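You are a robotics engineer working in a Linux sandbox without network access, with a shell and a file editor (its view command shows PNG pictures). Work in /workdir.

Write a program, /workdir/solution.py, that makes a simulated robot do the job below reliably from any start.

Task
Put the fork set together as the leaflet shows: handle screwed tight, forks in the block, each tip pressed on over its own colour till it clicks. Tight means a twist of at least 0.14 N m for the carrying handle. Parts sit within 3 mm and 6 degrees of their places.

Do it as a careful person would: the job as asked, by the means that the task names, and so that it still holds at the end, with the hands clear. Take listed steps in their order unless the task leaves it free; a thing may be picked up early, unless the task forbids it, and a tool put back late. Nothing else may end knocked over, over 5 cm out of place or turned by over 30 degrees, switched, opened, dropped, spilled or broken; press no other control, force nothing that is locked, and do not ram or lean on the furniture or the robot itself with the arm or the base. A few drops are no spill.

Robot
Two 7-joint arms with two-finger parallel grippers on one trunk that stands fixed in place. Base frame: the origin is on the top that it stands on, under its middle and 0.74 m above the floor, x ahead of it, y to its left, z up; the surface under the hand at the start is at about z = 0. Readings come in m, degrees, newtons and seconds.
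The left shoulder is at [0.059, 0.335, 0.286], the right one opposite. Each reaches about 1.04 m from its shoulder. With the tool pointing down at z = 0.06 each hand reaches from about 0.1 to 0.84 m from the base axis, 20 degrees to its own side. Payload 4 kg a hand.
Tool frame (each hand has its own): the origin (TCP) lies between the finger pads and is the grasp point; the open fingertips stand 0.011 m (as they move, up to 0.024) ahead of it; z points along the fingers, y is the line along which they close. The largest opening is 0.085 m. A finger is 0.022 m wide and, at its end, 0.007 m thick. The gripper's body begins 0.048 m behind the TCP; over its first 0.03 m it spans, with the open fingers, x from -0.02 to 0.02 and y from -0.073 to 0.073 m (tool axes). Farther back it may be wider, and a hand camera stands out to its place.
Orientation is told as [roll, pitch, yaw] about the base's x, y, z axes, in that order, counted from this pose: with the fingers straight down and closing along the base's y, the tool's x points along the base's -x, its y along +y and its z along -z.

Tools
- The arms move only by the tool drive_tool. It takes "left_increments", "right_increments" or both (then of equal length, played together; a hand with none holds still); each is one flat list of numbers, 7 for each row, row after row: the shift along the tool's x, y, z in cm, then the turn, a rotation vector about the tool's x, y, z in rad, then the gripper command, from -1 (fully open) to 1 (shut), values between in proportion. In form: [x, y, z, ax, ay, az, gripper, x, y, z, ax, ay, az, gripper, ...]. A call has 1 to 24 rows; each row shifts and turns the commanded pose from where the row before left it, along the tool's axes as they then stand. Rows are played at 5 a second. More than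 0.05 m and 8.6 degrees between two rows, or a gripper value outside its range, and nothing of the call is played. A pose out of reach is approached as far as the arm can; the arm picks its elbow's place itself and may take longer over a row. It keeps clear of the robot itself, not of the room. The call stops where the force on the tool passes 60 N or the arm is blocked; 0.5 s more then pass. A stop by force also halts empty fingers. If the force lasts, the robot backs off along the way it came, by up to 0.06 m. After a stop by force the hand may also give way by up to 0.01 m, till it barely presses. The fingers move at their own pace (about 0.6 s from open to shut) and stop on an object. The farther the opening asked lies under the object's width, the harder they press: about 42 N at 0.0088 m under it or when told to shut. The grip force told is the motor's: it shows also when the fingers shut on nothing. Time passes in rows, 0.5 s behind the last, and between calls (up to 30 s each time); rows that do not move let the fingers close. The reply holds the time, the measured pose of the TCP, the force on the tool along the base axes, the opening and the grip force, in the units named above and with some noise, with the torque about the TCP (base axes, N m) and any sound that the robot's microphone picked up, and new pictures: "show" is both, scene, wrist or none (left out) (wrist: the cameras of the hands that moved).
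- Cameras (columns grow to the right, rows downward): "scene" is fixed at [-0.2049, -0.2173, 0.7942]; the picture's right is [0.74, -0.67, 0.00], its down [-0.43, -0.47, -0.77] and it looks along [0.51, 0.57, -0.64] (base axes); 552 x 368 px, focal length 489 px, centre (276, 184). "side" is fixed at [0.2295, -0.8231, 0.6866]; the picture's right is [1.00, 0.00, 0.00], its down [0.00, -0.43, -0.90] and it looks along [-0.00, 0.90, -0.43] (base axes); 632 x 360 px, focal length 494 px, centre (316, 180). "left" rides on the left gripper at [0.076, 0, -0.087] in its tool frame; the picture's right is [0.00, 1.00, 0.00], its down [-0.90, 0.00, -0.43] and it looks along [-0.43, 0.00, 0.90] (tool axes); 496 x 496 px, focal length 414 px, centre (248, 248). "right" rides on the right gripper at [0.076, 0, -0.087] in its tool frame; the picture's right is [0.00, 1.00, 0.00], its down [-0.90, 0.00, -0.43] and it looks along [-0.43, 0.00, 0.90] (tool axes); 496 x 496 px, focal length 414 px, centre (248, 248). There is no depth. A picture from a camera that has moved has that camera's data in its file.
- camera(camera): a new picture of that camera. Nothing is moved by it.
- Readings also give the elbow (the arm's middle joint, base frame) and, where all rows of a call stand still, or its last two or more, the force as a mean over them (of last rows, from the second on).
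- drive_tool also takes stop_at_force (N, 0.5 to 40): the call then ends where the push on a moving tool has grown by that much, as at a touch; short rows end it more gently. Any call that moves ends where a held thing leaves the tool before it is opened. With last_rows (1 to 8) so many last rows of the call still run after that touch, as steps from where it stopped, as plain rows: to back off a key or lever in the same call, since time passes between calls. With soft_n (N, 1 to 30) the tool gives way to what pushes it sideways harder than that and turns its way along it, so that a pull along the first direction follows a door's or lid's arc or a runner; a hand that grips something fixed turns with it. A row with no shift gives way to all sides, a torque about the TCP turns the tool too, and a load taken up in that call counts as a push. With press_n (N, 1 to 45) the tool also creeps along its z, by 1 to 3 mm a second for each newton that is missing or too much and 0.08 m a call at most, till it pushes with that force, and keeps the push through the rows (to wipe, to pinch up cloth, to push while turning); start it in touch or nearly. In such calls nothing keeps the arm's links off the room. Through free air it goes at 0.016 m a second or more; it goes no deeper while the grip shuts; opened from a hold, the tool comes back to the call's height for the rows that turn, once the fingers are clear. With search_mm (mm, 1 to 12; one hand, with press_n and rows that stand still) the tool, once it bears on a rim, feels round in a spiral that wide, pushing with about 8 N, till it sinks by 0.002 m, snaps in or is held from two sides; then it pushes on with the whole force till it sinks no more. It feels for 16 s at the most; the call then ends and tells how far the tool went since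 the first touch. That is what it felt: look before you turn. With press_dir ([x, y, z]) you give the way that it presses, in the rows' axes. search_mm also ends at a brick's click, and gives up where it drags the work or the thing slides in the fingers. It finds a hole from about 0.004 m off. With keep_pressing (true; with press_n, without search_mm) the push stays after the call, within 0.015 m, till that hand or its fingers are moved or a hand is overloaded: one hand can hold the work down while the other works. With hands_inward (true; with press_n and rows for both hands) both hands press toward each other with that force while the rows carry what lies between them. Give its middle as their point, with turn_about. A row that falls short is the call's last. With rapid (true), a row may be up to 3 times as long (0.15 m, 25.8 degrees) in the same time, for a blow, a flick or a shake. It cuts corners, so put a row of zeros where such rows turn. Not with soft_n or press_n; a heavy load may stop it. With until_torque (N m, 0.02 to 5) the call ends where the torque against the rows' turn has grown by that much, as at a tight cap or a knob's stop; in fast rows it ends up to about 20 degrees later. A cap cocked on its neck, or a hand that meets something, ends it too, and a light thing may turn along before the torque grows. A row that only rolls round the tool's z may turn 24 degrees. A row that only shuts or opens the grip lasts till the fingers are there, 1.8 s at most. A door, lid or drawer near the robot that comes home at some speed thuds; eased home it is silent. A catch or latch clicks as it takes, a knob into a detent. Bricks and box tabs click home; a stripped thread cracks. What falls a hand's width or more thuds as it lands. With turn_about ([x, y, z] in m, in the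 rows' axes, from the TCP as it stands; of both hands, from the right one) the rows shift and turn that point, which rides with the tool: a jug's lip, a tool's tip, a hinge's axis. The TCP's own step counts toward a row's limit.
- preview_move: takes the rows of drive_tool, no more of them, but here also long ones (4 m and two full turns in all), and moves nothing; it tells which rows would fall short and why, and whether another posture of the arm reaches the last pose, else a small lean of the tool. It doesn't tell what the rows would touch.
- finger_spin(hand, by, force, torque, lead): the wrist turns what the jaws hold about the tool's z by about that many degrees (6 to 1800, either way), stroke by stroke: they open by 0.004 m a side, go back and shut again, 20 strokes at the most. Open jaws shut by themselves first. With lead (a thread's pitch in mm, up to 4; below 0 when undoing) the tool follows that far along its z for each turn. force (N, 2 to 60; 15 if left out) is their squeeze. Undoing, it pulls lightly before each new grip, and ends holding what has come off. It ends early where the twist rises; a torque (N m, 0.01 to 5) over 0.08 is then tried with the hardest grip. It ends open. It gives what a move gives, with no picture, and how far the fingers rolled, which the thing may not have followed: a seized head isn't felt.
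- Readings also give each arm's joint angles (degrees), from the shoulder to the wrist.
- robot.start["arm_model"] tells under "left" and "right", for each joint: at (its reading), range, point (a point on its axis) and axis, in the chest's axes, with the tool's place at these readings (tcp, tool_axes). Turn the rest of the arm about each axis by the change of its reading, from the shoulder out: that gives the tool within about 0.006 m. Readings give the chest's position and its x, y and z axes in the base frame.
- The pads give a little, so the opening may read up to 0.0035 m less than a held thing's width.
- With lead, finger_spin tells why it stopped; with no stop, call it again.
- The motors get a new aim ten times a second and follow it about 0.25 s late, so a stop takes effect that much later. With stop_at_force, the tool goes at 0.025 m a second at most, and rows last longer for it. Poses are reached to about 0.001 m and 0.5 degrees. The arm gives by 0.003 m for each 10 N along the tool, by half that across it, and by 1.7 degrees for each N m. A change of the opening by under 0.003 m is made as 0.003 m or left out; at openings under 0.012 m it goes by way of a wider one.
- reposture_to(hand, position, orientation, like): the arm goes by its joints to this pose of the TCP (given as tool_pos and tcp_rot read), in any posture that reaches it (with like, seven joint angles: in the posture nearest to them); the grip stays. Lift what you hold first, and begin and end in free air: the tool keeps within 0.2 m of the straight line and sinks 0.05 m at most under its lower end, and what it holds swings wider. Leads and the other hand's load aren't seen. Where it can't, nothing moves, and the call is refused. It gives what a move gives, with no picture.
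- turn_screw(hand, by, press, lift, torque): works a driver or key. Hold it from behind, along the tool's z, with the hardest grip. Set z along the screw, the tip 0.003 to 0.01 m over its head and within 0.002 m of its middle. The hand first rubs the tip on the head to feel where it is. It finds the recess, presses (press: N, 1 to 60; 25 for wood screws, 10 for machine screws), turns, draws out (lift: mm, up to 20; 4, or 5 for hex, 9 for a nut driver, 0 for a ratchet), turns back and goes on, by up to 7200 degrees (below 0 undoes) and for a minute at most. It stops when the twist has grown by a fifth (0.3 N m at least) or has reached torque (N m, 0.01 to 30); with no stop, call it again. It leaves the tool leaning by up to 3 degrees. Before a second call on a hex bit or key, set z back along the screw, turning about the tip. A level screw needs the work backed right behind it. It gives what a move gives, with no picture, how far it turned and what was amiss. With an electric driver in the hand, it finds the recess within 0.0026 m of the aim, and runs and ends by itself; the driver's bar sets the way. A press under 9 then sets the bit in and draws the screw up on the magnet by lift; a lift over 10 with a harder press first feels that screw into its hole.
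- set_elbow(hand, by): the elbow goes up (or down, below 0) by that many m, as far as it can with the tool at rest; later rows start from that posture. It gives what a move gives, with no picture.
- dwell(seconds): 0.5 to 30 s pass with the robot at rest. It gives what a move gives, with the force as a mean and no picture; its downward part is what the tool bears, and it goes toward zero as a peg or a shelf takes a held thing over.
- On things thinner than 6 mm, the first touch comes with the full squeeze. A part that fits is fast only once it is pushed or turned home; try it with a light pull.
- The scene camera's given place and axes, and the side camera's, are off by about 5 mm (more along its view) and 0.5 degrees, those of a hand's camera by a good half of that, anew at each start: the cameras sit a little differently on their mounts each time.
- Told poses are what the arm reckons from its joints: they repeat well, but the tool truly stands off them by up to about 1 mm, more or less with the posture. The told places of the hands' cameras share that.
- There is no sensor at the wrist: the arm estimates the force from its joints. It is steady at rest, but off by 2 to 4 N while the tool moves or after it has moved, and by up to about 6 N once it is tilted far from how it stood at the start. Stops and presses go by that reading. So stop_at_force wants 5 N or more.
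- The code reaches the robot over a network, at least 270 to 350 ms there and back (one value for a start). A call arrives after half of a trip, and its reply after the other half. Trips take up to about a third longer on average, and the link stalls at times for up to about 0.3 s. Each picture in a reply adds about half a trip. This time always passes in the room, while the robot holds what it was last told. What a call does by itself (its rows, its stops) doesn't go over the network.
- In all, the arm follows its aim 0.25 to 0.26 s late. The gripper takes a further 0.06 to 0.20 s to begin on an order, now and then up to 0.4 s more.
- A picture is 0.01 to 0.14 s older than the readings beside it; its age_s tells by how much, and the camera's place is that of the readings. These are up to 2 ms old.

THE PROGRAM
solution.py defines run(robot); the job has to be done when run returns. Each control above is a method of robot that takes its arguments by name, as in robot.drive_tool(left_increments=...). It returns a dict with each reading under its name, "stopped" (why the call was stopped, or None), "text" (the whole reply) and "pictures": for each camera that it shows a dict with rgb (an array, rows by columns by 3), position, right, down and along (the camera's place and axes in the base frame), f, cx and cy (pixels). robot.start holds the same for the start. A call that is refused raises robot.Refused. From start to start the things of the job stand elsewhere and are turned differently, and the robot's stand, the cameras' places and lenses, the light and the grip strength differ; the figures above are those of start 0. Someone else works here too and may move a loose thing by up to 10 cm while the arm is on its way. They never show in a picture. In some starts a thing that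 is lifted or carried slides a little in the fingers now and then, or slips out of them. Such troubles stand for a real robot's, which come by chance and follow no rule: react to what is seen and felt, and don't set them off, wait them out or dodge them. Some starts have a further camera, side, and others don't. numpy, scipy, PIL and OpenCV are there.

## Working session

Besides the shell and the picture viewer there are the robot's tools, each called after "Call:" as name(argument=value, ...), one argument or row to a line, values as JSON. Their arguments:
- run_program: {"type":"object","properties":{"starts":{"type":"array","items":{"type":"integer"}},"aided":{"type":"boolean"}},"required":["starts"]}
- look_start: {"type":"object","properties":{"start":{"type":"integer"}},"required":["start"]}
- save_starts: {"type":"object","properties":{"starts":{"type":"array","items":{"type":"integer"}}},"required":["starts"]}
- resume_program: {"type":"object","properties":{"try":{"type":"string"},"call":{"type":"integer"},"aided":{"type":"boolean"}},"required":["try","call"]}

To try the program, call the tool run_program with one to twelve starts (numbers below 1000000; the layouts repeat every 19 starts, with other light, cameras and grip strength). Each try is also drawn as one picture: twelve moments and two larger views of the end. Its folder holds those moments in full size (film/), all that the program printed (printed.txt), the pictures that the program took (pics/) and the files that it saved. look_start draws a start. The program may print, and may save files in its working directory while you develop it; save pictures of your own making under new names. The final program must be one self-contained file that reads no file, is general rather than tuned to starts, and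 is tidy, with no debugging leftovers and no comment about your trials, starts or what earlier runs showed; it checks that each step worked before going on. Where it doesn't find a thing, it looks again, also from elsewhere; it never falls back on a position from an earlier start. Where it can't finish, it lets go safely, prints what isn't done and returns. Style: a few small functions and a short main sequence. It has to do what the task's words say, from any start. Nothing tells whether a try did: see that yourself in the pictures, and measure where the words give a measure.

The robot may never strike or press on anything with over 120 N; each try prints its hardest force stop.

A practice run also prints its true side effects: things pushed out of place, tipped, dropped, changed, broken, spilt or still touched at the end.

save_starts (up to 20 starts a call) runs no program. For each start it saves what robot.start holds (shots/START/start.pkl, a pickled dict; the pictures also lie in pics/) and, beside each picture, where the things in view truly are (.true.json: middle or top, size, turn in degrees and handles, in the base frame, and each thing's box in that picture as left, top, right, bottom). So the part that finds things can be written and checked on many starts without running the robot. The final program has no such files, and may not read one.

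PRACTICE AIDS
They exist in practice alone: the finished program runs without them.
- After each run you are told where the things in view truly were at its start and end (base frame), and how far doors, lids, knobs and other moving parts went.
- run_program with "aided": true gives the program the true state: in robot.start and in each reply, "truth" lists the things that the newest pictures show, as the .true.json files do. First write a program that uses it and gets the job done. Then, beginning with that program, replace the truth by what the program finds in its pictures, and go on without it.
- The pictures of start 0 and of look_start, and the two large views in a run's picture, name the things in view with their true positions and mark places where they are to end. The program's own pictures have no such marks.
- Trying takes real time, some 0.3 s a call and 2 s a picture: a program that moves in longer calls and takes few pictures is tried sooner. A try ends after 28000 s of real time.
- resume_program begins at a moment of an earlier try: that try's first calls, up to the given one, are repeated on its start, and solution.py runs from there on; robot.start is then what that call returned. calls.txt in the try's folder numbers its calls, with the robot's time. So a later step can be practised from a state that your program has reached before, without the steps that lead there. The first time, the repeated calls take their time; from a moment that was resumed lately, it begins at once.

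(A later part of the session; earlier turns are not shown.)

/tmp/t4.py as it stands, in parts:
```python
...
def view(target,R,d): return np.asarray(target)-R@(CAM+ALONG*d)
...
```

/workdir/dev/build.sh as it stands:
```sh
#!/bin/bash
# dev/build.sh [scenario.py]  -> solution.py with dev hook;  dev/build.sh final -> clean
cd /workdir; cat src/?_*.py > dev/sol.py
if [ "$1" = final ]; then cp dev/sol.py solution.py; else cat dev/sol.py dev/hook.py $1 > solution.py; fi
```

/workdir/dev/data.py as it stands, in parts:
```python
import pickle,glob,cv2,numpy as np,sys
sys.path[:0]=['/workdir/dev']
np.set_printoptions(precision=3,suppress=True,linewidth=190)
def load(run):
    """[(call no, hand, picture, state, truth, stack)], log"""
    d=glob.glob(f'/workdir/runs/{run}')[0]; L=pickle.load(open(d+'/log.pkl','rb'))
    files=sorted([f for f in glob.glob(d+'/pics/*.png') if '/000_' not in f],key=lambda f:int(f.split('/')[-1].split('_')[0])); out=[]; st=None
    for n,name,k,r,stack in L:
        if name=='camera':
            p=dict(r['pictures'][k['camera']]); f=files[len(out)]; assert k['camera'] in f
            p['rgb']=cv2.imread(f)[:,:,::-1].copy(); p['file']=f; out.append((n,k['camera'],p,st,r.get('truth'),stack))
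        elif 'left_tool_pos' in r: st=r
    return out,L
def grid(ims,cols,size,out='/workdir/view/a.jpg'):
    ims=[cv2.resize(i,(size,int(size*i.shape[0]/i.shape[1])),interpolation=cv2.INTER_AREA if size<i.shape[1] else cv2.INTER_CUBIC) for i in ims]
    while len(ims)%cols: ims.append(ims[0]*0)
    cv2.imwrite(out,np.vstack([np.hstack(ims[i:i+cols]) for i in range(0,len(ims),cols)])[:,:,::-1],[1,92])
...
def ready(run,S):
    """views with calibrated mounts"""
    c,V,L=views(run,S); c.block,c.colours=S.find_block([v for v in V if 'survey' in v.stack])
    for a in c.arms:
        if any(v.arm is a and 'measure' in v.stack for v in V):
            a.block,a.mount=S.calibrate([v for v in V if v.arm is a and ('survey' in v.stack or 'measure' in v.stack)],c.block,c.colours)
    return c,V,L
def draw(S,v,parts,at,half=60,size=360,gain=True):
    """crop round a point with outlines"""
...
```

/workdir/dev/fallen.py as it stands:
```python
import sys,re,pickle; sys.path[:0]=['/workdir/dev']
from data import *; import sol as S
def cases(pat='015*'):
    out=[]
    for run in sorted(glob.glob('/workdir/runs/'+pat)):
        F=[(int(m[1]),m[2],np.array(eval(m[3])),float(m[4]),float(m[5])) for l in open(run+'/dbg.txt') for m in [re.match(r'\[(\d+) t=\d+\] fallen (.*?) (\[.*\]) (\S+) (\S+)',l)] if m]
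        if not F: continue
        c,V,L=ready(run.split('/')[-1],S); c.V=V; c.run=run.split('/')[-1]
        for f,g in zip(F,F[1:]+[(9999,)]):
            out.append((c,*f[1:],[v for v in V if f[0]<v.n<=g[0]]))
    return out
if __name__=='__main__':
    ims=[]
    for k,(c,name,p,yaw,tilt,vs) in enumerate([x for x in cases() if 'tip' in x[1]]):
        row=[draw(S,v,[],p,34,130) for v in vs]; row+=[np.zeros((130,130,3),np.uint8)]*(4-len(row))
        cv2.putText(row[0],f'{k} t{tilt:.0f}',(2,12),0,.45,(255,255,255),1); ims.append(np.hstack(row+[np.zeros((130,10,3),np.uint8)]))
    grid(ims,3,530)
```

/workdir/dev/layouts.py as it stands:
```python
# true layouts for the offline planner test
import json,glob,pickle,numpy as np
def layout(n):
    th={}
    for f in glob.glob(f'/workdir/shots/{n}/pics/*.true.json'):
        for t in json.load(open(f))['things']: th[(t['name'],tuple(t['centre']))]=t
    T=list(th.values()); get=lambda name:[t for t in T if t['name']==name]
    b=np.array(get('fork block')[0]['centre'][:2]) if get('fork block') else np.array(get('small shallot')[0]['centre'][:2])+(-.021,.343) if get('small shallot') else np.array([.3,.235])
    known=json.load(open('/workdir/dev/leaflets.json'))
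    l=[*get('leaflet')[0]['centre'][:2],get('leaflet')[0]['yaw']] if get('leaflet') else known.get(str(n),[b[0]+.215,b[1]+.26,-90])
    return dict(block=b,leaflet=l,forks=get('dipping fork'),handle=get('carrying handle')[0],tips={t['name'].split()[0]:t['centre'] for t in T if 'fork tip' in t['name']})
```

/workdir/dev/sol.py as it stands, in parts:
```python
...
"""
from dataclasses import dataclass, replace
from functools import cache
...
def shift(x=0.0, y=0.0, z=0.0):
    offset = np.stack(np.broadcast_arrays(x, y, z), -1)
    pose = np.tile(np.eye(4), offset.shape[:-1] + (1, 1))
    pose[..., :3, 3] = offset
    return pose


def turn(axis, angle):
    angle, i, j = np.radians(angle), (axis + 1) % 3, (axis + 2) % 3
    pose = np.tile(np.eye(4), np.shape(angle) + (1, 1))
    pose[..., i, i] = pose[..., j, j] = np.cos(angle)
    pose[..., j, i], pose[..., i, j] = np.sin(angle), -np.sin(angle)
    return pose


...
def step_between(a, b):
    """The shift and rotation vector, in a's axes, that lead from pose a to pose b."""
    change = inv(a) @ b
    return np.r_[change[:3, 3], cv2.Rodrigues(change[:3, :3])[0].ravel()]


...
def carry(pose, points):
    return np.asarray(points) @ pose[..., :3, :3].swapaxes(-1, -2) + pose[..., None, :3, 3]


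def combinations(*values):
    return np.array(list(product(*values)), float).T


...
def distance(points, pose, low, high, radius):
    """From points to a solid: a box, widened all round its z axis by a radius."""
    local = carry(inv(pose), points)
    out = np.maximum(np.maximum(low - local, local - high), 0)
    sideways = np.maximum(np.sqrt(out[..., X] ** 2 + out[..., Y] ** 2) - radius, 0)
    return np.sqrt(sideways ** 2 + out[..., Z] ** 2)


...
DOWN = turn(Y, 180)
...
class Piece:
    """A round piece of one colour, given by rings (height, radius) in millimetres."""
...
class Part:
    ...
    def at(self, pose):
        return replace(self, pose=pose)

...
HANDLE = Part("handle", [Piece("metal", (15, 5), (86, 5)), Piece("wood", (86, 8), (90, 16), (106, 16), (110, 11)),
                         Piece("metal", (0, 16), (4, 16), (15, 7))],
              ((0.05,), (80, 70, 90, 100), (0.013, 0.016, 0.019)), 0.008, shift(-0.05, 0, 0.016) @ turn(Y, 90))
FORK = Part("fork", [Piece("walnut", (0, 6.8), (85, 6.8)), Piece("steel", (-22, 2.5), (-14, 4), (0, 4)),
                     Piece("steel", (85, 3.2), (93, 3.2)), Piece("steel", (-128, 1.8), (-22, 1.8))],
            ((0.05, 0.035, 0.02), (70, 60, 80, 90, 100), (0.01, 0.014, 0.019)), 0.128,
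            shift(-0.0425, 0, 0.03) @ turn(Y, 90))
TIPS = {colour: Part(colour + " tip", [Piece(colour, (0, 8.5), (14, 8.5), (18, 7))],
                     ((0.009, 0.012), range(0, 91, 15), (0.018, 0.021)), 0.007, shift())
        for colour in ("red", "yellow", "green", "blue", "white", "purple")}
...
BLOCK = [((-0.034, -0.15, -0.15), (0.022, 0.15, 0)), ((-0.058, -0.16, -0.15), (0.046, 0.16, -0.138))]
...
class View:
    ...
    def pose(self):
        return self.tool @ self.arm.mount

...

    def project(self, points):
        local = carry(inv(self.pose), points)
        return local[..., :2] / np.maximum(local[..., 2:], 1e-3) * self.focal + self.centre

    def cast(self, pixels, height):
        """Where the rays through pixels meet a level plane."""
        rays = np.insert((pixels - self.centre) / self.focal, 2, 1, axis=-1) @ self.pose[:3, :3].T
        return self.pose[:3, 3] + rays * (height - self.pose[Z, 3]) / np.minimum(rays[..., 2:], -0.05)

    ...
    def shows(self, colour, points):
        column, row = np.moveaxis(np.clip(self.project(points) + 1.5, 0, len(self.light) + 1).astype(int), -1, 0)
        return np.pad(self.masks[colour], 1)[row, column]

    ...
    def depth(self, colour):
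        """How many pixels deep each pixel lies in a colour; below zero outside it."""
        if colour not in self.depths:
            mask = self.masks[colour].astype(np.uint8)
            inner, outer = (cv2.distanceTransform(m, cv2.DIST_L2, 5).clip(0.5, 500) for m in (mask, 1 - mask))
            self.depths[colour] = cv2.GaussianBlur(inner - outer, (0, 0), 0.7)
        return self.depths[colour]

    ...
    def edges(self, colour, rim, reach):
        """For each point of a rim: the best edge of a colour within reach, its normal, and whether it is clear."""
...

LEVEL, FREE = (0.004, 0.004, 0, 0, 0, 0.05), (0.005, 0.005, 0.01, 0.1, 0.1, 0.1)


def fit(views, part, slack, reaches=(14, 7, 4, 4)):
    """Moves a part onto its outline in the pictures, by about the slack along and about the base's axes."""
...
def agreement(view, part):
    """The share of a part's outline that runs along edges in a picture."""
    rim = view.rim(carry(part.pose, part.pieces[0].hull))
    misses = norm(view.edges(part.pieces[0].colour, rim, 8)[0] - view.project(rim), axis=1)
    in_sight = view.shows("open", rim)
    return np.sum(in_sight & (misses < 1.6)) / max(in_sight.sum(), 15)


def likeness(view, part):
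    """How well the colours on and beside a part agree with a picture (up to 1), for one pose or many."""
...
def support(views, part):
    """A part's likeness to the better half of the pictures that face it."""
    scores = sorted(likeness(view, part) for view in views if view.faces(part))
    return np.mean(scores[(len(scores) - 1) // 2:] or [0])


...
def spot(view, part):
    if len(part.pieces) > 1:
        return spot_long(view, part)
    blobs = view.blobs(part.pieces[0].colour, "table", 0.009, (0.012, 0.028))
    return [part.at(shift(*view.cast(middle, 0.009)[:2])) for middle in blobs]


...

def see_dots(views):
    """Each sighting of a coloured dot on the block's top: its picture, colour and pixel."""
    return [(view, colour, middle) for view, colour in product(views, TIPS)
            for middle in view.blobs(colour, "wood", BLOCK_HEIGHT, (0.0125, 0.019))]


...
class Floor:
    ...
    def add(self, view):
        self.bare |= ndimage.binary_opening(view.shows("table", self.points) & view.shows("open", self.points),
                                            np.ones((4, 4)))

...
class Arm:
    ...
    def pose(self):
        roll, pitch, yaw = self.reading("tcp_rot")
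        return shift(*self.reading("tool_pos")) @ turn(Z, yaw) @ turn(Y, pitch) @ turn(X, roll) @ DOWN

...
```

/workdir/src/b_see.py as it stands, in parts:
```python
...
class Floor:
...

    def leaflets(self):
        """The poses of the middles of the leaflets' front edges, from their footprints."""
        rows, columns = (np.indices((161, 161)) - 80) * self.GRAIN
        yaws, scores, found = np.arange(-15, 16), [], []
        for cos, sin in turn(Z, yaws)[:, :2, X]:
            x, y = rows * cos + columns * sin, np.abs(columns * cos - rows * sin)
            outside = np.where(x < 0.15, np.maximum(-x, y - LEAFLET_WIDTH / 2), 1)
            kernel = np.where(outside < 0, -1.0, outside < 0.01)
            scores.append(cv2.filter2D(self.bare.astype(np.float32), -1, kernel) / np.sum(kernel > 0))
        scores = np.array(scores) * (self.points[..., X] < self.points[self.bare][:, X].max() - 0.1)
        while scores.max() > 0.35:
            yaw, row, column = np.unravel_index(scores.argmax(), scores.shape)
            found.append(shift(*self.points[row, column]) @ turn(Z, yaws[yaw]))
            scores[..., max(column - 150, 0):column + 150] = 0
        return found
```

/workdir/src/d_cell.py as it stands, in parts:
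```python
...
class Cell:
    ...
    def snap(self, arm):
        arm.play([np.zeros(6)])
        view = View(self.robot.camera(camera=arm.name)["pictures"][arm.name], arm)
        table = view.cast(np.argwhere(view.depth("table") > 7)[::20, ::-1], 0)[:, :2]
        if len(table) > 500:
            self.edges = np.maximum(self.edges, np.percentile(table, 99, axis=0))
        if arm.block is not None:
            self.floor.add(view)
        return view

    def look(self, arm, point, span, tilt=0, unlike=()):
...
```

View /workdir/view/a.jpg

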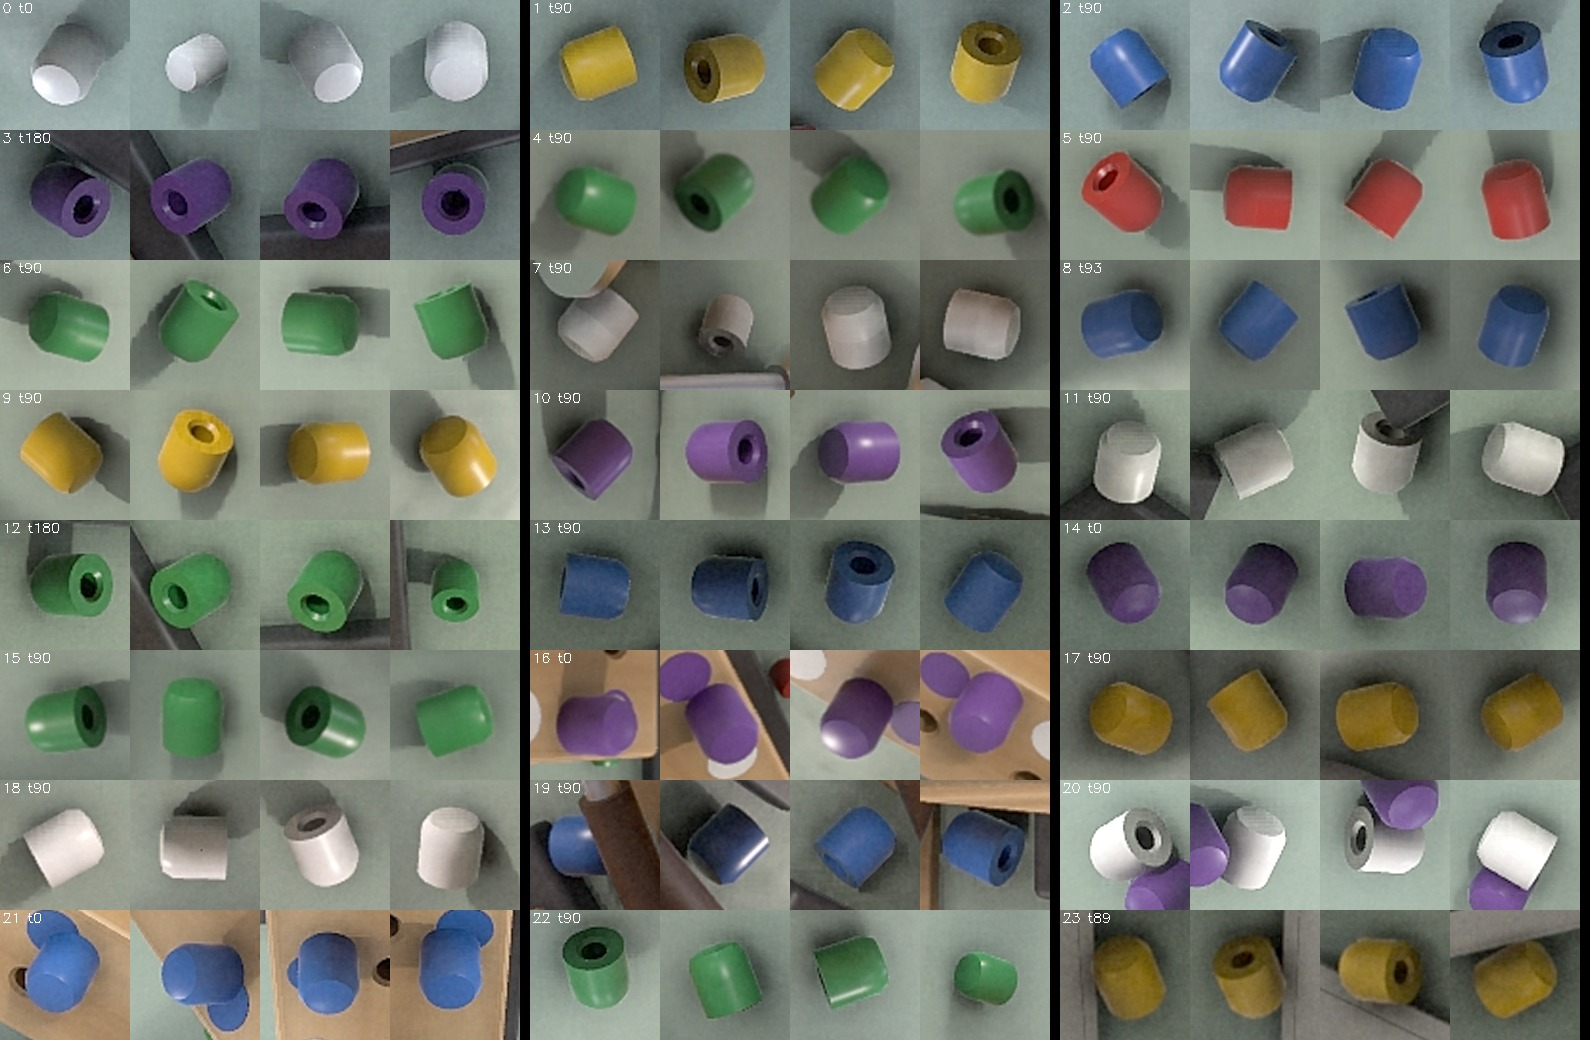

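```bash
cd /workdir && cat > dev/t_floor.py <<'E'
import sys,os; sys.path[:0]=['/workdir/dev']
from data import *; import sol as S
from layouts import layout
ims=[]
for run in sorted(sum([glob.glob('/workdir/runs/'+p) for p in sys.argv[1:]],[])):
    c,V,L=ready(run.split('/')[-1],S); paper=np.zeros_like(c.floor.bare); seen=paper.copy()
    for v in V:
        if 'survey' in v.stack:
            c.floor.add(v); o=v.shows('open',c.floor.points); seen|=o; paper|=o&v.shows('white',c.floor.points)
            table = v.cast(np.argwhere(v.depth("table") > 7)[::20, ::-1], 0)[:, :2]
            if len(table) > 500: c.edges = np.maximum(c.edges, np.percentile(table, 99, axis=0))
    im=np.zeros(paper.shape+(3,),np.uint8); im[seen]=(150,0,0); im[paper]=(220,220,220); im[c.floor.bare]=(0,120,0)
    ims.append(im[::-1,::-1].copy()); cv2.putText(ims[-1],run[-12:],(2,20),0,.7,(255,255,0),2)
grid(ims,3,520)
E
python dev/t_floor.py '015*' 012_start102
```

```text
(no output)
```

View /workdir/view/a.jpg

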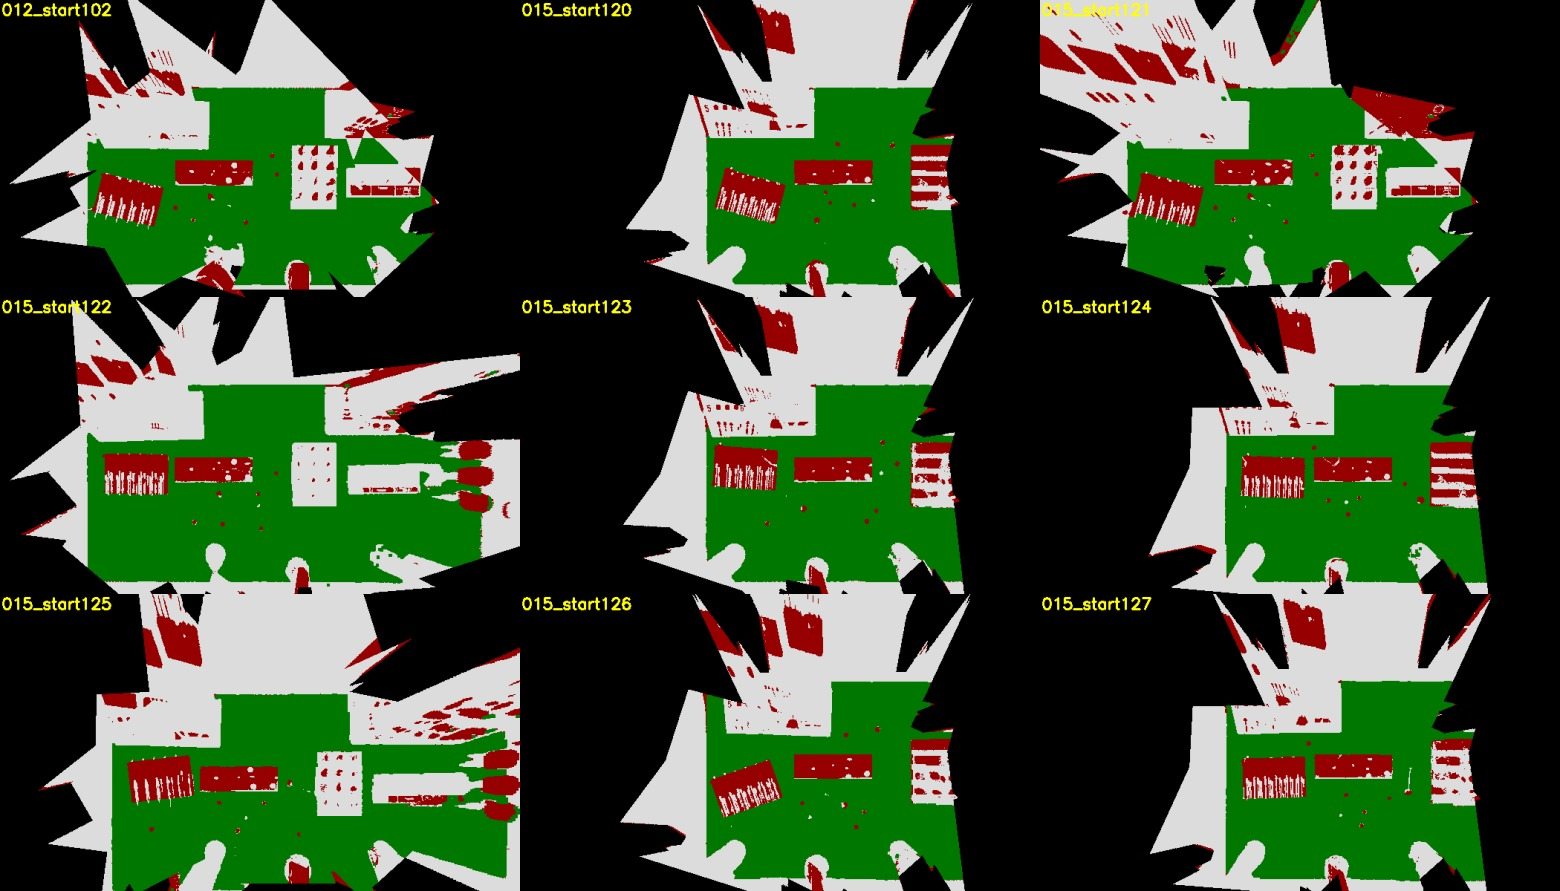

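```bash
cd /workdir && python - <<'E'
s=open('src/b_see.py').read()
s=s.replace('''    def leaflets(self):
        """The poses of the middles of the leaflets' front edges, from their footprints."""''','''    def extent(self):
        """How far the table is known to reach along x and y."""
        return self.CORNER + [self.GRAIN * np.flatnonzero(self.bare.sum(axis) > 50).max(initial=0) for axis in (Y, X)]

    def leaflets(self):
        """The poses of the middles of the leaflets' front edges, from their footprints along the back wall."""''')
s=s.replace('''(self.points[..., X] < self.points[self.bare][:, X].max() - 0.1)
        while scores.max() > 0.35:''','''(np.abs(self.extent()[X] - self.points[..., X] - 0.24) < 0.12)
        while scores.max() > 0.25:''')
open('src/b_see.py','w').write(s)
s=open('src/d_cell.py').read()
s=s.replace('''        table = view.cast(np.argwhere(view.depth("table") > 7)[::20, ::-1], 0)[:, :2]
        if len(table) > 500:
            self.edges = np.maximum(self.edges, np.percentile(table, 99, axis=0))
        if arm.block is not None:
            self.floor.add(view)
''','''        self.floor.add(view)
        self.edges = np.maximum(self.edges, self.floor.extent() - 0.012)
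''')
open('src/d_cell.py','w').write(s)
E
dev/build.sh; cat > dev/t_leaf.py <<'E'
import sys; sys.path[:0]=['/workdir/dev']
from data import *; import sol as S
for run in sorted(sum([glob.glob('/workdir/runs/'+p) for p in sys.argv[1:]],[])):
    c,V,L=ready(run.split('/')[-1],S)
    for v in V:
        if 'survey' in v.stack: c.floor.add(v)
    b=c.block[:2,3]; e=c.floor.extent()-b; ls=[(l[:2,3]-b).round(3).tolist() for l in c.floor.leaflets()]
    for v in V: c.floor.add(v)
    print(run[-3:],b,e,c.floor.extent()-b,ls)
E
python dev/t_leaf.py '015*' '012*'
```

```text
100 [ 0.405 -0.064] [0.314 0.508] [0.338 0.508] [[0.128, 0.265], [0.068, -0.749]]
101 [ 0.405 -0.064] [0.338 0.508] [0.338 0.508] [[0.134, 0.283], [0.131, -0.653]]
102 [0.406 0.335] [0.337 0.508] [0.478 0.511] [[0.091, 0.229], [0.13, -0.656]]
103 [0.405 0.333] [0.335 0.51 ] [0.338 0.513] [[0.113, 0.249], [0.131, -0.651]]
104 [ 0.404 -0.064] [0.339 0.508] [0.339 0.508] [[0.132, 0.277], [0.057, -0.776]]
105 [ 0.409 -0.065] [0.316 0.512] [0.334 0.512] [[0.13, 0.284], [0.058, -0.808]]
106 [0.357 0.237] [0.335 0.507] [0.338 0.507] [[0.125, 0.282], [0.131, -0.657]]
107 [ 0.407 -0.064] [0.312 0.511] [0.312 0.511] [[0.123, 0.217], [0.072, -0.836]]
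108 [ 0.407 -0.062] [0.312 0.509] [0.339 0.509] [[0.129, 0.251], [0.069, -0.745]]
109 [0.356 0.232] [0.336 0.512] [0.336 0.515] [[0.132, 0.287], [0.129, -0.652]]
120 [ 0.406 -0.067] [0.337 0.511] [0.337 0.511] [[0.133, 0.286]]
121 [0.407 0.335] [0.336 0.508] [0.336 0.511] [[0.087, 0.229], [0.129, -0.656]]
122 [0.405 0.335] [0.338 0.508] [0.338 0.508] [[0.113, 0.247], [0.134, -0.656]]
123 [ 0.407 -0.065] [0.336 0.509] [0.336 0.509] [[0.129, 0.278]]
124 [ 0.406 -0.065] [0.334 0.515] [0.334 0.524] [[0.133, 0.284]]
125 [0.357 0.237] [0.335 0.507] [0.335 0.507] [[0.131, -0.66], [0.125, 0.282]]
126 [ 0.406 -0.066] [0.337 0.51 ] [0.337 0.51 ] [[0.124, 0.219]]
127 [ 0.408 -0.068] [0.338 0.515] [0.338 0.515] [[0.128, 0.257]]
```

```bash
cd /workdir && cat > dev/t_orient.py <<'E'
import sys,time; sys.path[:0]=['/workdir/dev']
from fallen import *
from sol import *
def hollow(view,face):
    sight=view.pose[:3,3]-face[:3,3]
    ring=turn(Z,range(0,360,30))[:,:3,X]
    inner,outer=(np.median(ndimage.map_coordinates(view.light,view.project(carry(face,ring*r)).T[::-1],order=1,mode='nearest')) for r in (.002,.0058))
    return max(sight@face[:3,Z]/norm(sight)-.2,0)*np.clip(.85-inner/outer,-.15,.2)
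rng=np.random.default_rng(0); ims=[]
for k,(c,name,p,yaw,tilt,vs) in enumerate([x for x in cases() if 'tip' in x[1]]):
    kind=TIPS[name.split()[0]]; p0=p+rng.normal(0,.0015,3); t0=time.time()
    H=[shift(),turn(Y,180),*(turn(Z,range(0,360,30))@turn(Y,90))]
    R=[]
    for h in H:
        q=fit(vs,kind.at(shift(*p0)@h@shift(z=-.009)),(0.004,0.004,0.004,.005,.005,.3),(10,5,4))
        ag=np.mean([agreement(v,q) for v in vs]); ho=sum(hollow(v,q.pose@DOWN)-hollow(v,q.pose@shift(z=.018)) for v in vs)
        R.append((ag+ho,ag,ho,q))
    R.sort(key=lambda r:-r[0]); b=R[0]; a=b[3].pose[:3,2]
    o=[r for r in R if r[3].pose[:3,2]@a<.9]
    print(k,name[:5],'true',yaw%90,tilt,'got',round(np.degrees(np.arctan2(a[1],a[0]))%90),round(np.degrees(np.arccos(a[2]))),((b[3].middle-p)*1e3).round(1),np.round(b[:3],2),'next',np.round(o[0][:3],2),'maxag',round(max(r[1] for r in o),2),'like',round(support(vs,b[3]),2),round(time.time()-t0,1))
E
python dev/t_orient.py
```

```text
0 white true 52.0 0.0 got 9 0 [-0.6 -0.3 -0.4] [1.21 0.89 0.32] next [0.62 0.59 0.03] maxag 0.89 like 1.0 0.2
1 yello true 33.0 90.0 got 36 90 [-0.5  0.1  0.1] [0.87 0.72 0.15] next [0.84 0.54 0.3 ] maxag 0.66 like 1.0 0.2
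2 blue  true 54.0 90.0 got 53 90 [0.1 0.5 0.4] [1.07 0.99 0.08] next [ 0.7   0.81 -0.11] maxag 0.81 like 1.0 0.2
3 purpl true 39.0 180.0 got 72 180 [-0.1 -0.5  0.9] [1.29 0.85 0.44] next [ 0.63  0.73 -0.1 ] maxag 0.73 like 1.0 0.2
4 green true 77.0 90.0 got 72 90 [ 2.   0.5 -0.6] [0.93 0.64 0.29] next [0.7  0.46 0.24] maxag 0.62 like 1.0 0.2
5 red f true 83.0 90.0 got 85 90 [-0.4  0.3  0.6] [0.97 0.92 0.05] next [0.79 0.71 0.08] maxag 0.73 like 1.0 0.2
6 green true 79.0 90.0 got 80 90 [-0.9  0.1 -0.2] [0.84 0.83 0.  ] next [ 0.73  0.75 -0.02] maxag 0.75 like 1.0 0.2
7 white true 33.0 90.0 got 36 90 [-0.5 -0.1  0.4] [0.86 0.77 0.1 ] next [ 0.74  0.74 -0.01] maxag 0.74 like 1.0 0.2
8 blue  true 82.0 93.0 got 82 90 [-0.7  0.5 -0.5] [0.98 0.94 0.04] next [ 0.76  0.85 -0.09] maxag 0.85 like 1.0 0.2
9 yello true 70.0 90.0 got 68 90 [-1.  -0.7 -0.7] [0.73 0.67 0.06] next [0.67 0.38 0.29] maxag 0.68 like 1.0 0.2
10 purpl true 24.0 90.0 got 23 90 [-1.  -0.2 -0.4] [1.   0.89 0.1 ] next [0.75 0.57 0.18] maxag 0.78 like 1.0 0.2
11 white true 37.0 90.0 got 40 90 [-0.9  0.7  1. ] [0.9  0.75 0.15] next [0.79 0.48 0.31] maxag 0.7 like 1.0 0.1
12 green true 50.0 180.0 got 31 180 [0.3 0.4 1.2] [1.23 0.9  0.33] next [0.81 0.8  0.01] maxag 0.8 like 1.0 0.1
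13 blue  true 34.0 90.0 got 35 90 [0.7 0.3 0.8] [0.97 0.82 0.14] next [ 0.62  0.72 -0.1 ] maxag 0.72 like 1.0 0.1
14 purpl true 2.0 0.0 got 47 0 [0.7 0.3 0.3] [0.99 0.82 0.17] next [ 0.54  0.78 -0.24] maxag 0.78 like 1.0 0.2
15 green true 5.0 90.0 got 3 90 [-0.3  0.7  2.5] [0.87 0.68 0.19] next [0.8  0.48 0.32] maxag 0.7 like 1.0 0.1
16 purpl true 37.0 0.0 got 35 0 [-1.3 -0.4  1.1] [0.64 0.52 0.12] next [0.57 0.57 0.  ] maxag 0.57 like 0.95 0.2
17 yello true 51.0 90.0 got 52 90 [-1.4  1.  -0. ] [0.97 0.81 0.15] next [0.68 0.44 0.24] maxag 0.71 like 1.0 0.2
18 white true 44.0 90.0 got 45 90 [-0.3 -0.2  1. ] [0.99 0.9  0.09] next [ 0.67  0.67 -0.  ] maxag 0.68 like 1.0 0.2
19 blue  true 69.0 90.0 got 70 90 [-0.1  0.7  0.7] [0.8 0.7 0.1] next [0.68 0.36 0.31] maxag 0.55 like 0.95 0.2
20 white true 0.0 90.0 got 1 90 [ 1.1  0.5 -0.1] [0.97 0.79 0.18] next [0.73 0.44 0.29] maxag 0.65 like 0.93 0.2
21 blue  true 63.0 0.0 got 64 0 [ 0.9 -1.4 -1.2] [1.03 0.78 0.25] next [0.51 0.45 0.06] maxag 0.73 like 0.98 0.2
22 green true 77.0 90.0 got 80 90 [ 1.4  0.4 -0.6] [1.08 0.92 0.17] next [0.73 0.52 0.21] maxag 0.77 like 1.0 0.2
23 yello true 14.0 89.0 got 17 90 [-0.9 -1.2  0.6] [0.92 0.74 0.19] next [0.75 0.44 0.31] maxag 0.71 like 0.95 0.2
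```

```bash
cd /workdir && python - <<'E'
s=open('dev/t_orient.py').read()
s=s.replace("ag=np.mean([agreement(v,q) for v in vs]); ho=sum(hollow(v,q.pose@DOWN)-hollow(v,q.pose@shift(z=.018)) for v in vs)",
"ag=np.mean([agree(v,fit([v],q,(.002,.002,.002,0,0,0),(4,))) for v in vs]); ho=sum(hollow(v,q.pose@DOWN)-max(hollow(v,q.pose@shift(z=.018)),0) for v in vs)")
s=s.replace("rng=np.random.default_rng(0)","""def agree(view, part):
    rim = view.rim(carry(part.pose, part.pieces[0].hull))
    misses = norm(view.edges(part.pieces[0].colour, rim, 8)[0] - view.project(rim), axis=1)
    in_sight = view.shows("open", rim)
    return np.sum(in_sight*np.exp(-(misses/1.5)**2)) / max(in_sight.sum(), 15)
rng=np.random.default_rng(0)""")
s=s.replace("    o=[r for","    ims.append(np.hstack([draw(S,v,[b[3],replace(b[3],pieces=[Piece('red',(0,3.7),(0.1,3.7))])],p,34,130) for v in vs]))\n    o=[r for")+"grid(ims,3,520)\n"
open('dev/t_orient.py','w').write(s)
E
python dev/t_orient.py | cut -d']' -f2-
```

```text
 [0.82 0.82 0.  ] next [ 0.46  0.78 -0.32] maxag 0.78 like 1.0 0.2
 [0.76 0.65 0.11] next [ 0.58  0.62 -0.04] maxag 0.62 like 1.0 0.2
 [0.91 0.84 0.08] next [ 0.59  0.69 -0.11] maxag 0.69 like 1.0 0.2
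 [1.17 0.73 0.44] next [ 0.4   0.41 -0.01] maxag 0.63 like 1.0 0.2
 [0.88 0.72 0.17] next [ 0.4   0.69 -0.28] maxag 0.69 like 1.0 0.2
 [0.85 0.8  0.05] next [0.69 0.69 0.01] maxag 0.69 like 1.0 0.2
 [ 0.71  0.74 -0.03] next [ 0.61  0.65 -0.04] maxag 0.65 like 1.0 0.2
 [0.73 0.69 0.04] next [ 0.57  0.63 -0.06] maxag 0.63 like 1.0 0.2
 [0.85 0.85 0.  ] next [ 0.67  0.76 -0.09] maxag 0.77 like 1.0 0.2
 [ 0.56  0.59 -0.03] next [ 0.45  0.57 -0.12] maxag 0.57 like 1.0 0.2
 [0.87 0.78 0.1 ] next [ 0.55  0.66 -0.11] maxag 0.66 like 1.0 0.2
 [0.81 0.76 0.05] next [ 0.55  0.69 -0.14] maxag 0.69 like 1.0 0.2
 [1.12 0.79 0.33] next [ 0.54  0.67 -0.13] maxag 0.67 like 1.0 0.2
 [0.92 0.8  0.13] next [ 0.53  0.63 -0.1 ] maxag 0.63 like 1.0 0.2
 [ 0.79  0.81 -0.03] next [ 0.49  0.73 -0.24] maxag 0.73 like 1.0 0.2
 [0.93 0.77 0.16] next [ 0.59  0.7  -0.11] maxag 0.7 like 1.0 0.2
 [ 0.58  0.61 -0.03] next [ 0.43  0.51 -0.07] maxag 0.58 like 0.95 0.2
 [0.7 0.7 0. ] next [ 0.53  0.66 -0.12] maxag 0.66 like 1.0 0.2
 [0.85 0.8  0.06] next [ 0.65  0.69 -0.04] maxag 0.69 like 1.0 0.2
 [0.66 0.62 0.04] next [ 0.44  0.5  -0.07] maxag 0.52 like 0.95 0.2
 [0.85 0.7  0.15] next [ 0.55  0.59 -0.04] maxag 0.6 like 0.95 0.2
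 [0.65 0.65 0.  ] next [ 0.37  0.43 -0.06] maxag 0.64 like 0.98 0.2
 [0.87 0.77 0.09] next [ 0.55  0.65 -0.1 ] maxag 0.7 like 1.0 0.2
 [0.72 0.64 0.09] next [ 0.51  0.6  -0.09] maxag 0.6 like 0.95 0.2
```

View /workdir/view/a.jpg

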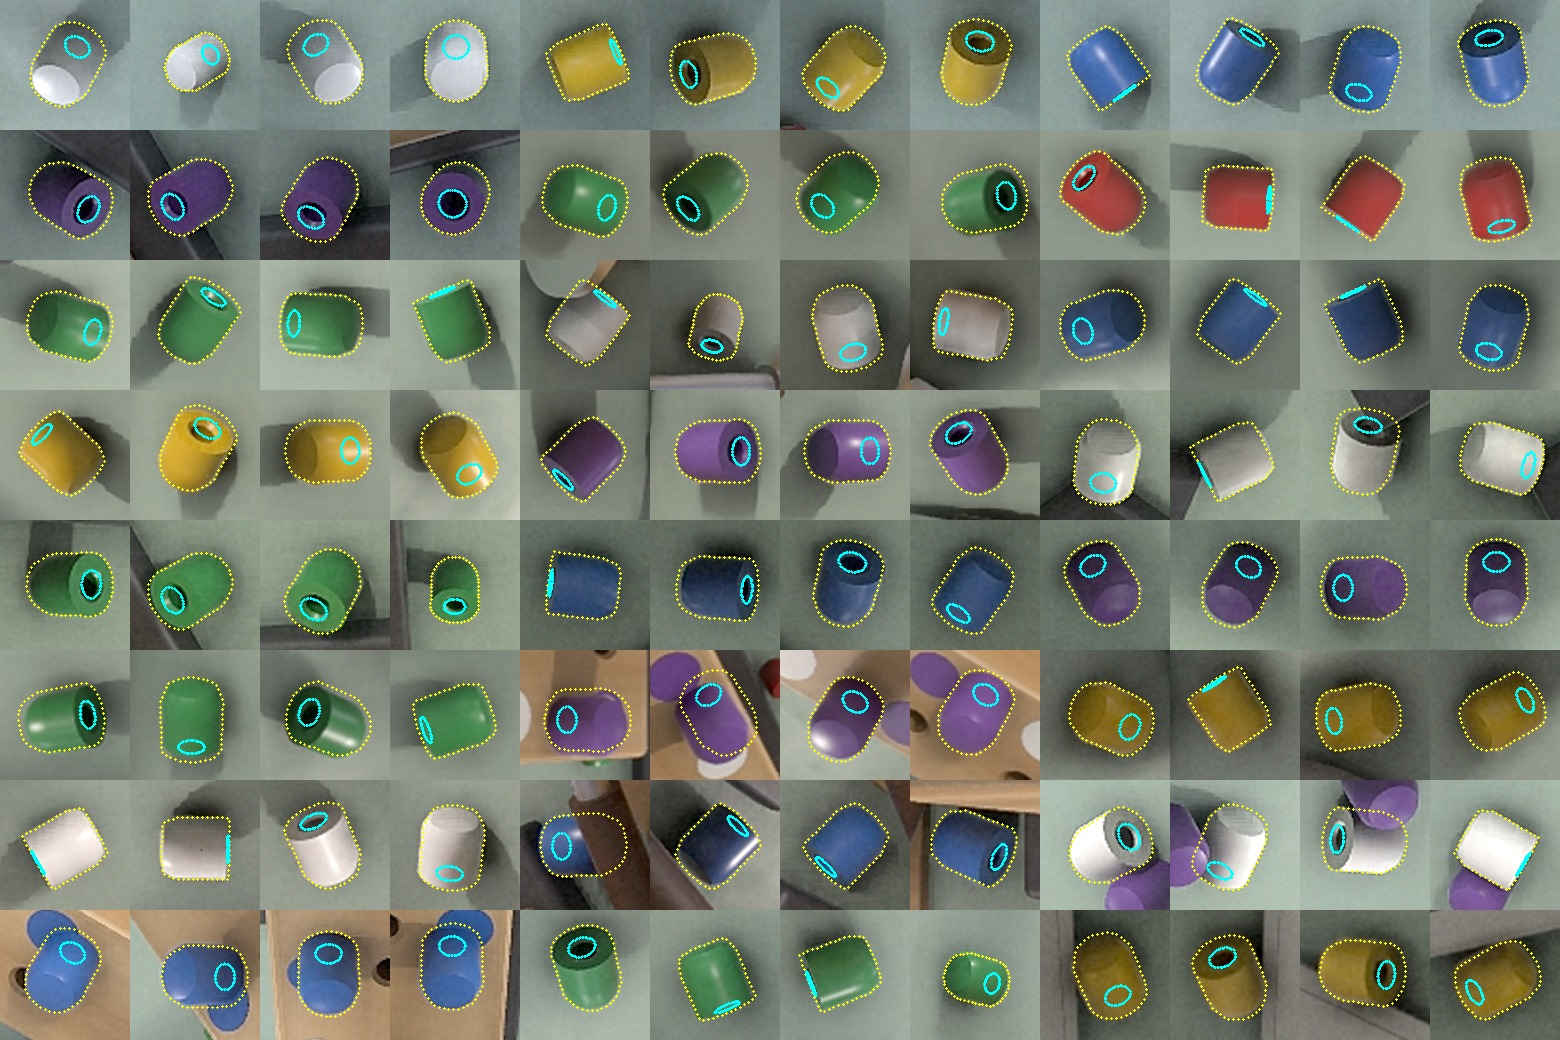

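```bash
cd /workdir && python - <<'E'
s=open('src/a_geo.py').read()
s=s.replace("from dataclasses import","from copy import copy\nfrom dataclasses import")
open('src/a_geo.py','w').write(s)
s=open('src/b_see.py').read()
s=s.replace('''    def project(self, points):''','''    def since(self, earlier):
        """This picture with all that an earlier one from the same place shows too taken for bare table."""
        news, changed = copy(self), cv2.blur(norm(self.shades - earlier.shades, axis=2), (3, 3)) > 1
        news.masks = {name: mask & changed for name, mask in self.masks.items()}
        news.masks.update(open=self.masks["open"], table=self.masks["table"] | ~changed)
        news.depths = {}
        return news

    def project(self, points):''')
s=s.replace("return np.sum(in_sight & (misses < 1.6)) / max(in_sight.sum(), 15)","return np.sum(in_sight * np.exp(-(misses / 1.5) ** 2)) / max(in_sight.sum(), 15)")
s=s.replace('''LEVEL, FREE = (0.004, 0.004, 0, 0, 0, 0.05), (0.005, 0.005, 0.01, 0.1, 0.1, 0.1)
''','''LEVEL, LIFTED, FREE = (0.004, 0.004, 0, 0, 0, 0.05), (0.004, 0.004, 0.004, 0, 0, 0.3), (0.005, 0.005, 0.01, 0.1, 0.1, 0.1)
''')
s=s.replace('''"table", 0.009, (0.012, 0.028))''','''"table", 0.009, (0.011, 0.032))''')
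s=s.replace('''def see_dots(views):''','''def triangulate(views, part, eye):
    """A part that was spotted from an eye, moved along that line of sight and tipped to suit other pictures."""
    nearer, pitch = combinations(np.arange(-0.1, 0.25, 0.006), range(-60, 61, 4) if len(part.pieces) > 1 else [0])
    middles = part.middle + np.outer(nearer, eye - part.middle)
    level = turn(Z, np.degrees(np.arctan2(part.pose[Y, Z], part.pose[X, Z])))
    poses = shift(*middles.T) @ level @ turn(Y, pitch) @ inv(level) @ shift(*-part.middle) @ part.pose
    scores = sum(likeness(view, part.at(poses)) for view in views)
    best = np.flatnonzero(scores > scores.max() - 0.05)
    return part.at(poses[best[len(best) // 2]])


def hollowness(view, face):
    """How clearly a picture shows a hole in a tip's end; below zero if it shows none."""
    sight, circle = view.pose[:3, 3] - face[:3, 3], turn(Z, range(0, 360, 30))[:, :3, X]
    inner, outer = (ndimage.map_coordinates(view.light, view.project(carry(face, circle * radius)).T[::-1], order=1, cval=1)
                    for radius in (0.002, 0.0058))
    darkness = 1 - np.percentile(inner, 25) / np.median(outer)
    return max(sight @ face[:3, Z] / norm(sight) - 0.2, 0) * np.clip(darkness - 0.15, -0.15, 0.2)


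def orient(views, tip):
    """A tip as it rests in some close pictures: upright, upside down or on its side."""
    def score(guess):
        outline = [agreement(view, fit([view], guess, (0.002, 0.002, 0.002, 0, 0, 0), [4])) for view in views]
        ends = [hollowness(view, guess.pose @ DOWN) - max(hollowness(view, guess.pose @ shift(z=0.018)), 0) for view in views]
        return np.mean(outline) + np.sum(ends)

    rests = shift(*tip.middle) @ [shift(), DOWN, *turn(Z, range(0, 360, 30)) @ turn(Y, 90)] @ shift(z=-0.009)
    return max((fit(views, tip.at(rest), LIFTED, (10, 5, 4)) for rest in rests), key=score)


def see_dots(views):''')
open('src/b_see.py','w').write(s)
E
dev/build.sh
cat > dev/t_search.py <<'E'
import sys,time; sys.path[:0]=['/workdir/dev']
from fallen import *
from sol import *
ims=[]
for k,(c,name,p,yaw,tilt,vs) in enumerate(cases()):
    kind,z=(TIPS[name.split()[0]],.009) if 'tip' in name else (FORK,-.0175) if 'dipping' in name else (HANDLE,.055)
    first=[v for v in c.V if 'survey/scan' in v.stack]; again=[v for v in c.V if v.stack=='snap']
    if not hasattr(c,'news'): c.news=[a.since(f) for a,f in zip(again,first)]
    t0=time.time(); sights=[(v,q) for v in c.news for q in spot(v,kind)]
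    sights.sort(key=lambda s:-likeness(*s))
    ctr=lambda q:carry(q.pose,[(0,0,z)])[0]
    ok=[norm(v.project(ctr(q)[None])-v.project(p[None]))<(8 if 'tip' in name else 25) for v,q in sights]
    msg=''
    if any(ok):
        v,q=sights[ok.index(True)]; eye=v.pose[:3,3]
        ray=np.linspace(eye,q.middle,100); near=np.min([distance(ray,c.block,*b,0) for b in BLOCK[:1]],axis=0)==0
        if near.any(): q=q.at(shift(*ray[near.argmax()-2]-q.middle)@q.pose)
        q=triangulate(vs,q,eye); e0=(ctr(q)-p)*1e3
        q=orient(vs,q) if 'tip' in name else fit(vs,q,FREE); a=q.pose[:3,2]
        msg=f'{e0.round(0)} {((ctr(q)-p)*1e3).round(1)} yaw {(np.degrees(np.arctan2(a[1],a[0]))-yaw+45)%90-45:.0f} tilt {np.degrees(np.arccos(a[2])):.1f}/{tilt} sup {support(vs,q):.2f} ag {np.mean([agreement(v,q) for v in vs]):.2f}'
    else:
        for f,a,n in zip(first,again,c.news):
            if a.shows('open',p[None])[0]:
                n.rgb=(np.dstack([n.masks[kind.pieces[0].colour],n.masks['table'],n.masks[kind.pieces[-1].colour]])*200).astype(np.uint8)
                ims.append(np.hstack([draw(S,x,[],p,30 if 'tip' in name else 120,200) for x in (f,a,n)]))
    print(c.run[-3:],name[:8],''.join('-+'[int(o)] for o in ok),msg,round(time.time()-t0,1))
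if ims: grid(ims,2,600)
E
python dev/t_search.py
```

```text
120 dipping  -+-+ [-1.  1.  0.] [0.3 0.4 0.9] yaw -4 tilt 85.6/85.0 sup 0.89 ag 0.78 0.1
120 white fo ++ [-1. -1. -2.] [-0.6 -0.3 -0.4] yaw 38 tilt 0.0/0.0 sup 1.00 ag 0.79 0.2
120 yellow f + [-1. -1.  2.] [-0.4 -0.   0. ] yaw 2 tilt 90.0/90.0 sup 1.00 ag 0.54 0.2
120 blue for +++ [ 2. -0.  5.] [0.  0.5 0.4] yaw -0 tilt 90.0/90.0 sup 1.00 ag 0.71 0.2
120 carrying -------------------------+--------------------------------------------------------- [-3. -2.  4.] [-0.8 -0.1  0.1] yaw -0 tilt 89.0/90.0 sup 1.00 ag 0.48 0.3
120 dipping  +-+- [ 1. -0.  3.] [0.1 0.6 0.3] yaw -0 tilt 90.5/90.0 sup 0.96 ag 0.66 0.1
120 purple f ++++ [ 2. -2.  6.] [-0.1 -0.5  0.9] yaw -24 tilt 180.0/180.0 sup 1.00 ag 0.70 0.2
120 green fo ++++ [ 1. -2.  2.] [ 2.1  0.5 -0.7] yaw -2 tilt 90.0/90.0 sup 1.00 ag 0.47 0.2
121 red fork + [-1.  1. -1.] [-0.4  0.3  0.5] yaw 1 tilt 90.0/90.0 sup 1.00 ag 0.66 0.2
121 green fo ++ [-0.  0. -1.] [-1.   0.  -0.2] yaw 1 tilt 90.0/90.0 sup 1.00 ag 0.62 0.2
121 dipping  ---+- [ 1. -1.  1.] [-0.   0.2 -0.5] yaw 0 tilt 90.1/90.0 sup 0.96 ag 0.64 0.1
121 white fo +++ [-2. -1.  5.] [-0.5  0.1  0.2] yaw 0 tilt 90.0/90.0 sup 1.00 ag 0.67 0.2
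121 blue for ++ [-1. -0.  1.] [-0.7  0.5 -0.5] yaw -0 tilt 90.0/93.0 sup 1.00 ag 0.77 0.2
121 yellow f ++ [-1. -0. -1.] [-1.  -0.7 -0.7] yaw -2 tilt 90.0/90.0 sup 1.00 ag 0.49 0.2
121 dipping  +++-+ [ 2. -2.  1.] [-0.3  0.3 -0.5] yaw 0 tilt 90.6/90.0 sup 0.93 ag 0.51 0.1
121 purple f ++++ [-1.  1. -1.] [-1.  -0.2 -0.4] yaw -1 tilt 90.0/90.0 sup 1.00 ag 0.66 0.2
123 white fo + [-2.  1.  5.] [-0.9  0.7  0.9] yaw 2 tilt 90.0/90.0 sup 1.00 ag 0.62 0.3
123 green fo ++++ [-0. -0.  6.] [0.2 0.4 1.3] yaw -35 tilt 180.0/180.0 sup 1.00 ag 0.71 0.3
123 blue for + [ 1.  1. -1.] [0.7 0.3 0.8] yaw 1 tilt 90.0/90.0 sup 1.00 ag 0.67 0.2
123 purple f + [ 1. -1.  1.] [0.8 0.1 0.3] yaw -2 tilt 0.0/0.0 sup 1.00 ag 0.61 0.2
123 dipping  --++ [ 2. -5.  3.] [ 0.4 -0.9  0.3] yaw -0 tilt 90.7/90.0 sup 0.86 ag 0.42 0.1
123 carrying --+-------------------------------------------------------- [ 1. -3.  4.] [-0.3 -0.2 -0.4] yaw -1 tilt 89.5/90.0 sup 1.00 ag 0.52 0.3
123 dipping  ++-- [-2. -1.  2.] [ 0.1 -0.3  0.1] yaw -0 tilt 90.5/90.0 sup 0.56 ag 0.58 0.1
124 green fo ++ [2. 1. 7.] [-0.4  0.7  2.6] yaw -0 tilt 90.0/90.0 sup 1.00 ag 0.56 0.2
124 carrying --------------+--------------------+------------------------------------------------------------- [ 2. -2. 11.] [1.4 2.9 6.2] yaw -1 tilt 92.8/90.0 sup 1.00 ag 0.29 0.5
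124 purple f   0.0
124 yellow f + [-1.  2.  2.] [-1.2  1.1  0.3] yaw -2 tilt 90.0/90.0 sup 1.00 ag 0.58 0.2
124 white fo +++ [-0. -1.  5.] [-0.2 -0.2  1. ] yaw 0 tilt 90.0/90.0 sup 1.00 ag 0.69 0.3
124 blue for ++++ [-2.  1.  5.] [-0.2  0.6  0.7] yaw 1 tilt 90.0/90.0 sup 0.95 ag 0.53 0.2
124 dipping  ++-++- [-3.  2.  5.] [ 0.3 -0.1  2.3] yaw 10 tilt 100.9/100.0 sup 0.90 ag 0.59 0.1
124 dipping  --+--+ [1. 5. 3.] [-0.7 -0.1 -0. ] yaw 38 tilt 78.1/78.0 sup 0.93 ag 0.58 0.1
127 carrying --------------------+------------------------------------------------------------ [-3.  0.  4.] [-0.9 -0.2 -0.4] yaw -0 tilt 90.1/90.0 sup 1.00 ag 0.56 0.4
127 white fo +++ [-2.  2.  2.] [ 1.1  0.3 -0.2] yaw -0 tilt 90.0/90.0 sup 0.95 ag 0.64 0.2
127 dipping  ++-- [ 2. -2.  3.] [ 2.3 -0.7 -1.3] yaw -0 tilt 90.0/90.0 sup 0.95 ag 0.68 0.1
127 blue for   0.0
127 green fo ++++ [-1.  0. -4.] [ 1.3  0.5 -0.7] yaw 2 tilt 90.0/90.0 sup 1.00 ag 0.67 0.2
127 yellow f -+ [-4.  0.  7.] [-0.9 -1.   0.5] yaw 2 tilt 90.0/89.0 sup 0.95 ag 0.55 0.2
127 dipping  --++ [-3. -2.  2.] [ 0.4 -0.7  0.6] yaw 0 tilt 89.9/90.0 sup 0.96 ag 0.47 0.1
```

```bash
cd /workdir && cp view/a.jpg view/b.jpg && cat > dev/t_since.py <<'E'
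import sys,time; sys.path[:0]=['/workdir/dev']
from fallen import *
ims=[]
for run in ('015_start124','015_start127'):
    c,V,L=ready(run,S)
    first=[v for v in V if 'survey/scan' in v.stack]; again=[v for v in V if v.stack=='snap']
    for a,f in list(zip(again,first))[1:4]:
        d=cv2.blur(np.linalg.norm(a.shades-f.shades,axis=2),(3,3)); print(np.percentile(d,[50,90,99]),S.step_between(a.tool,f.tool)*1e3)
        ims+=[a.rgb,np.dstack([(d>1)*200,(d>2)*200,np.clip(d*100,0,255)]).astype(np.uint8)]
grid(ims,4,400)
a,b=cv2.imread('view/a.jpg'),cv2.imread('view/b.jpg'); cv2.imwrite('view/a.jpg',np.vstack([a,np.pad(b,((0,0),(0,400),(0,0)))]))
E
python dev/t_since.py
```

```text
[0.26  0.833 3.314] [-0.467  0.398  0.681  2.451  1.768 -6.531]
[0.595 1.249 4.179] [ 0.724  1.142 -0.795 -6.497  5.179  8.229]
[0.223 1.182 3.891] [-0.361  0.22  -1.308 10.565 -1.707 -4.916]
[0.642 0.838 2.769] [ 0.176 -0.2    0.386 -0.529 -0.014 -3.272]
[0.392 1.184 3.973] [ 0.445  0.915 -0.587 -5.236 -0.    -0.   ]
[0.22  1.018 4.452] [-0.522 -0.401  0.554 -0.604  5.233  1.647]
```

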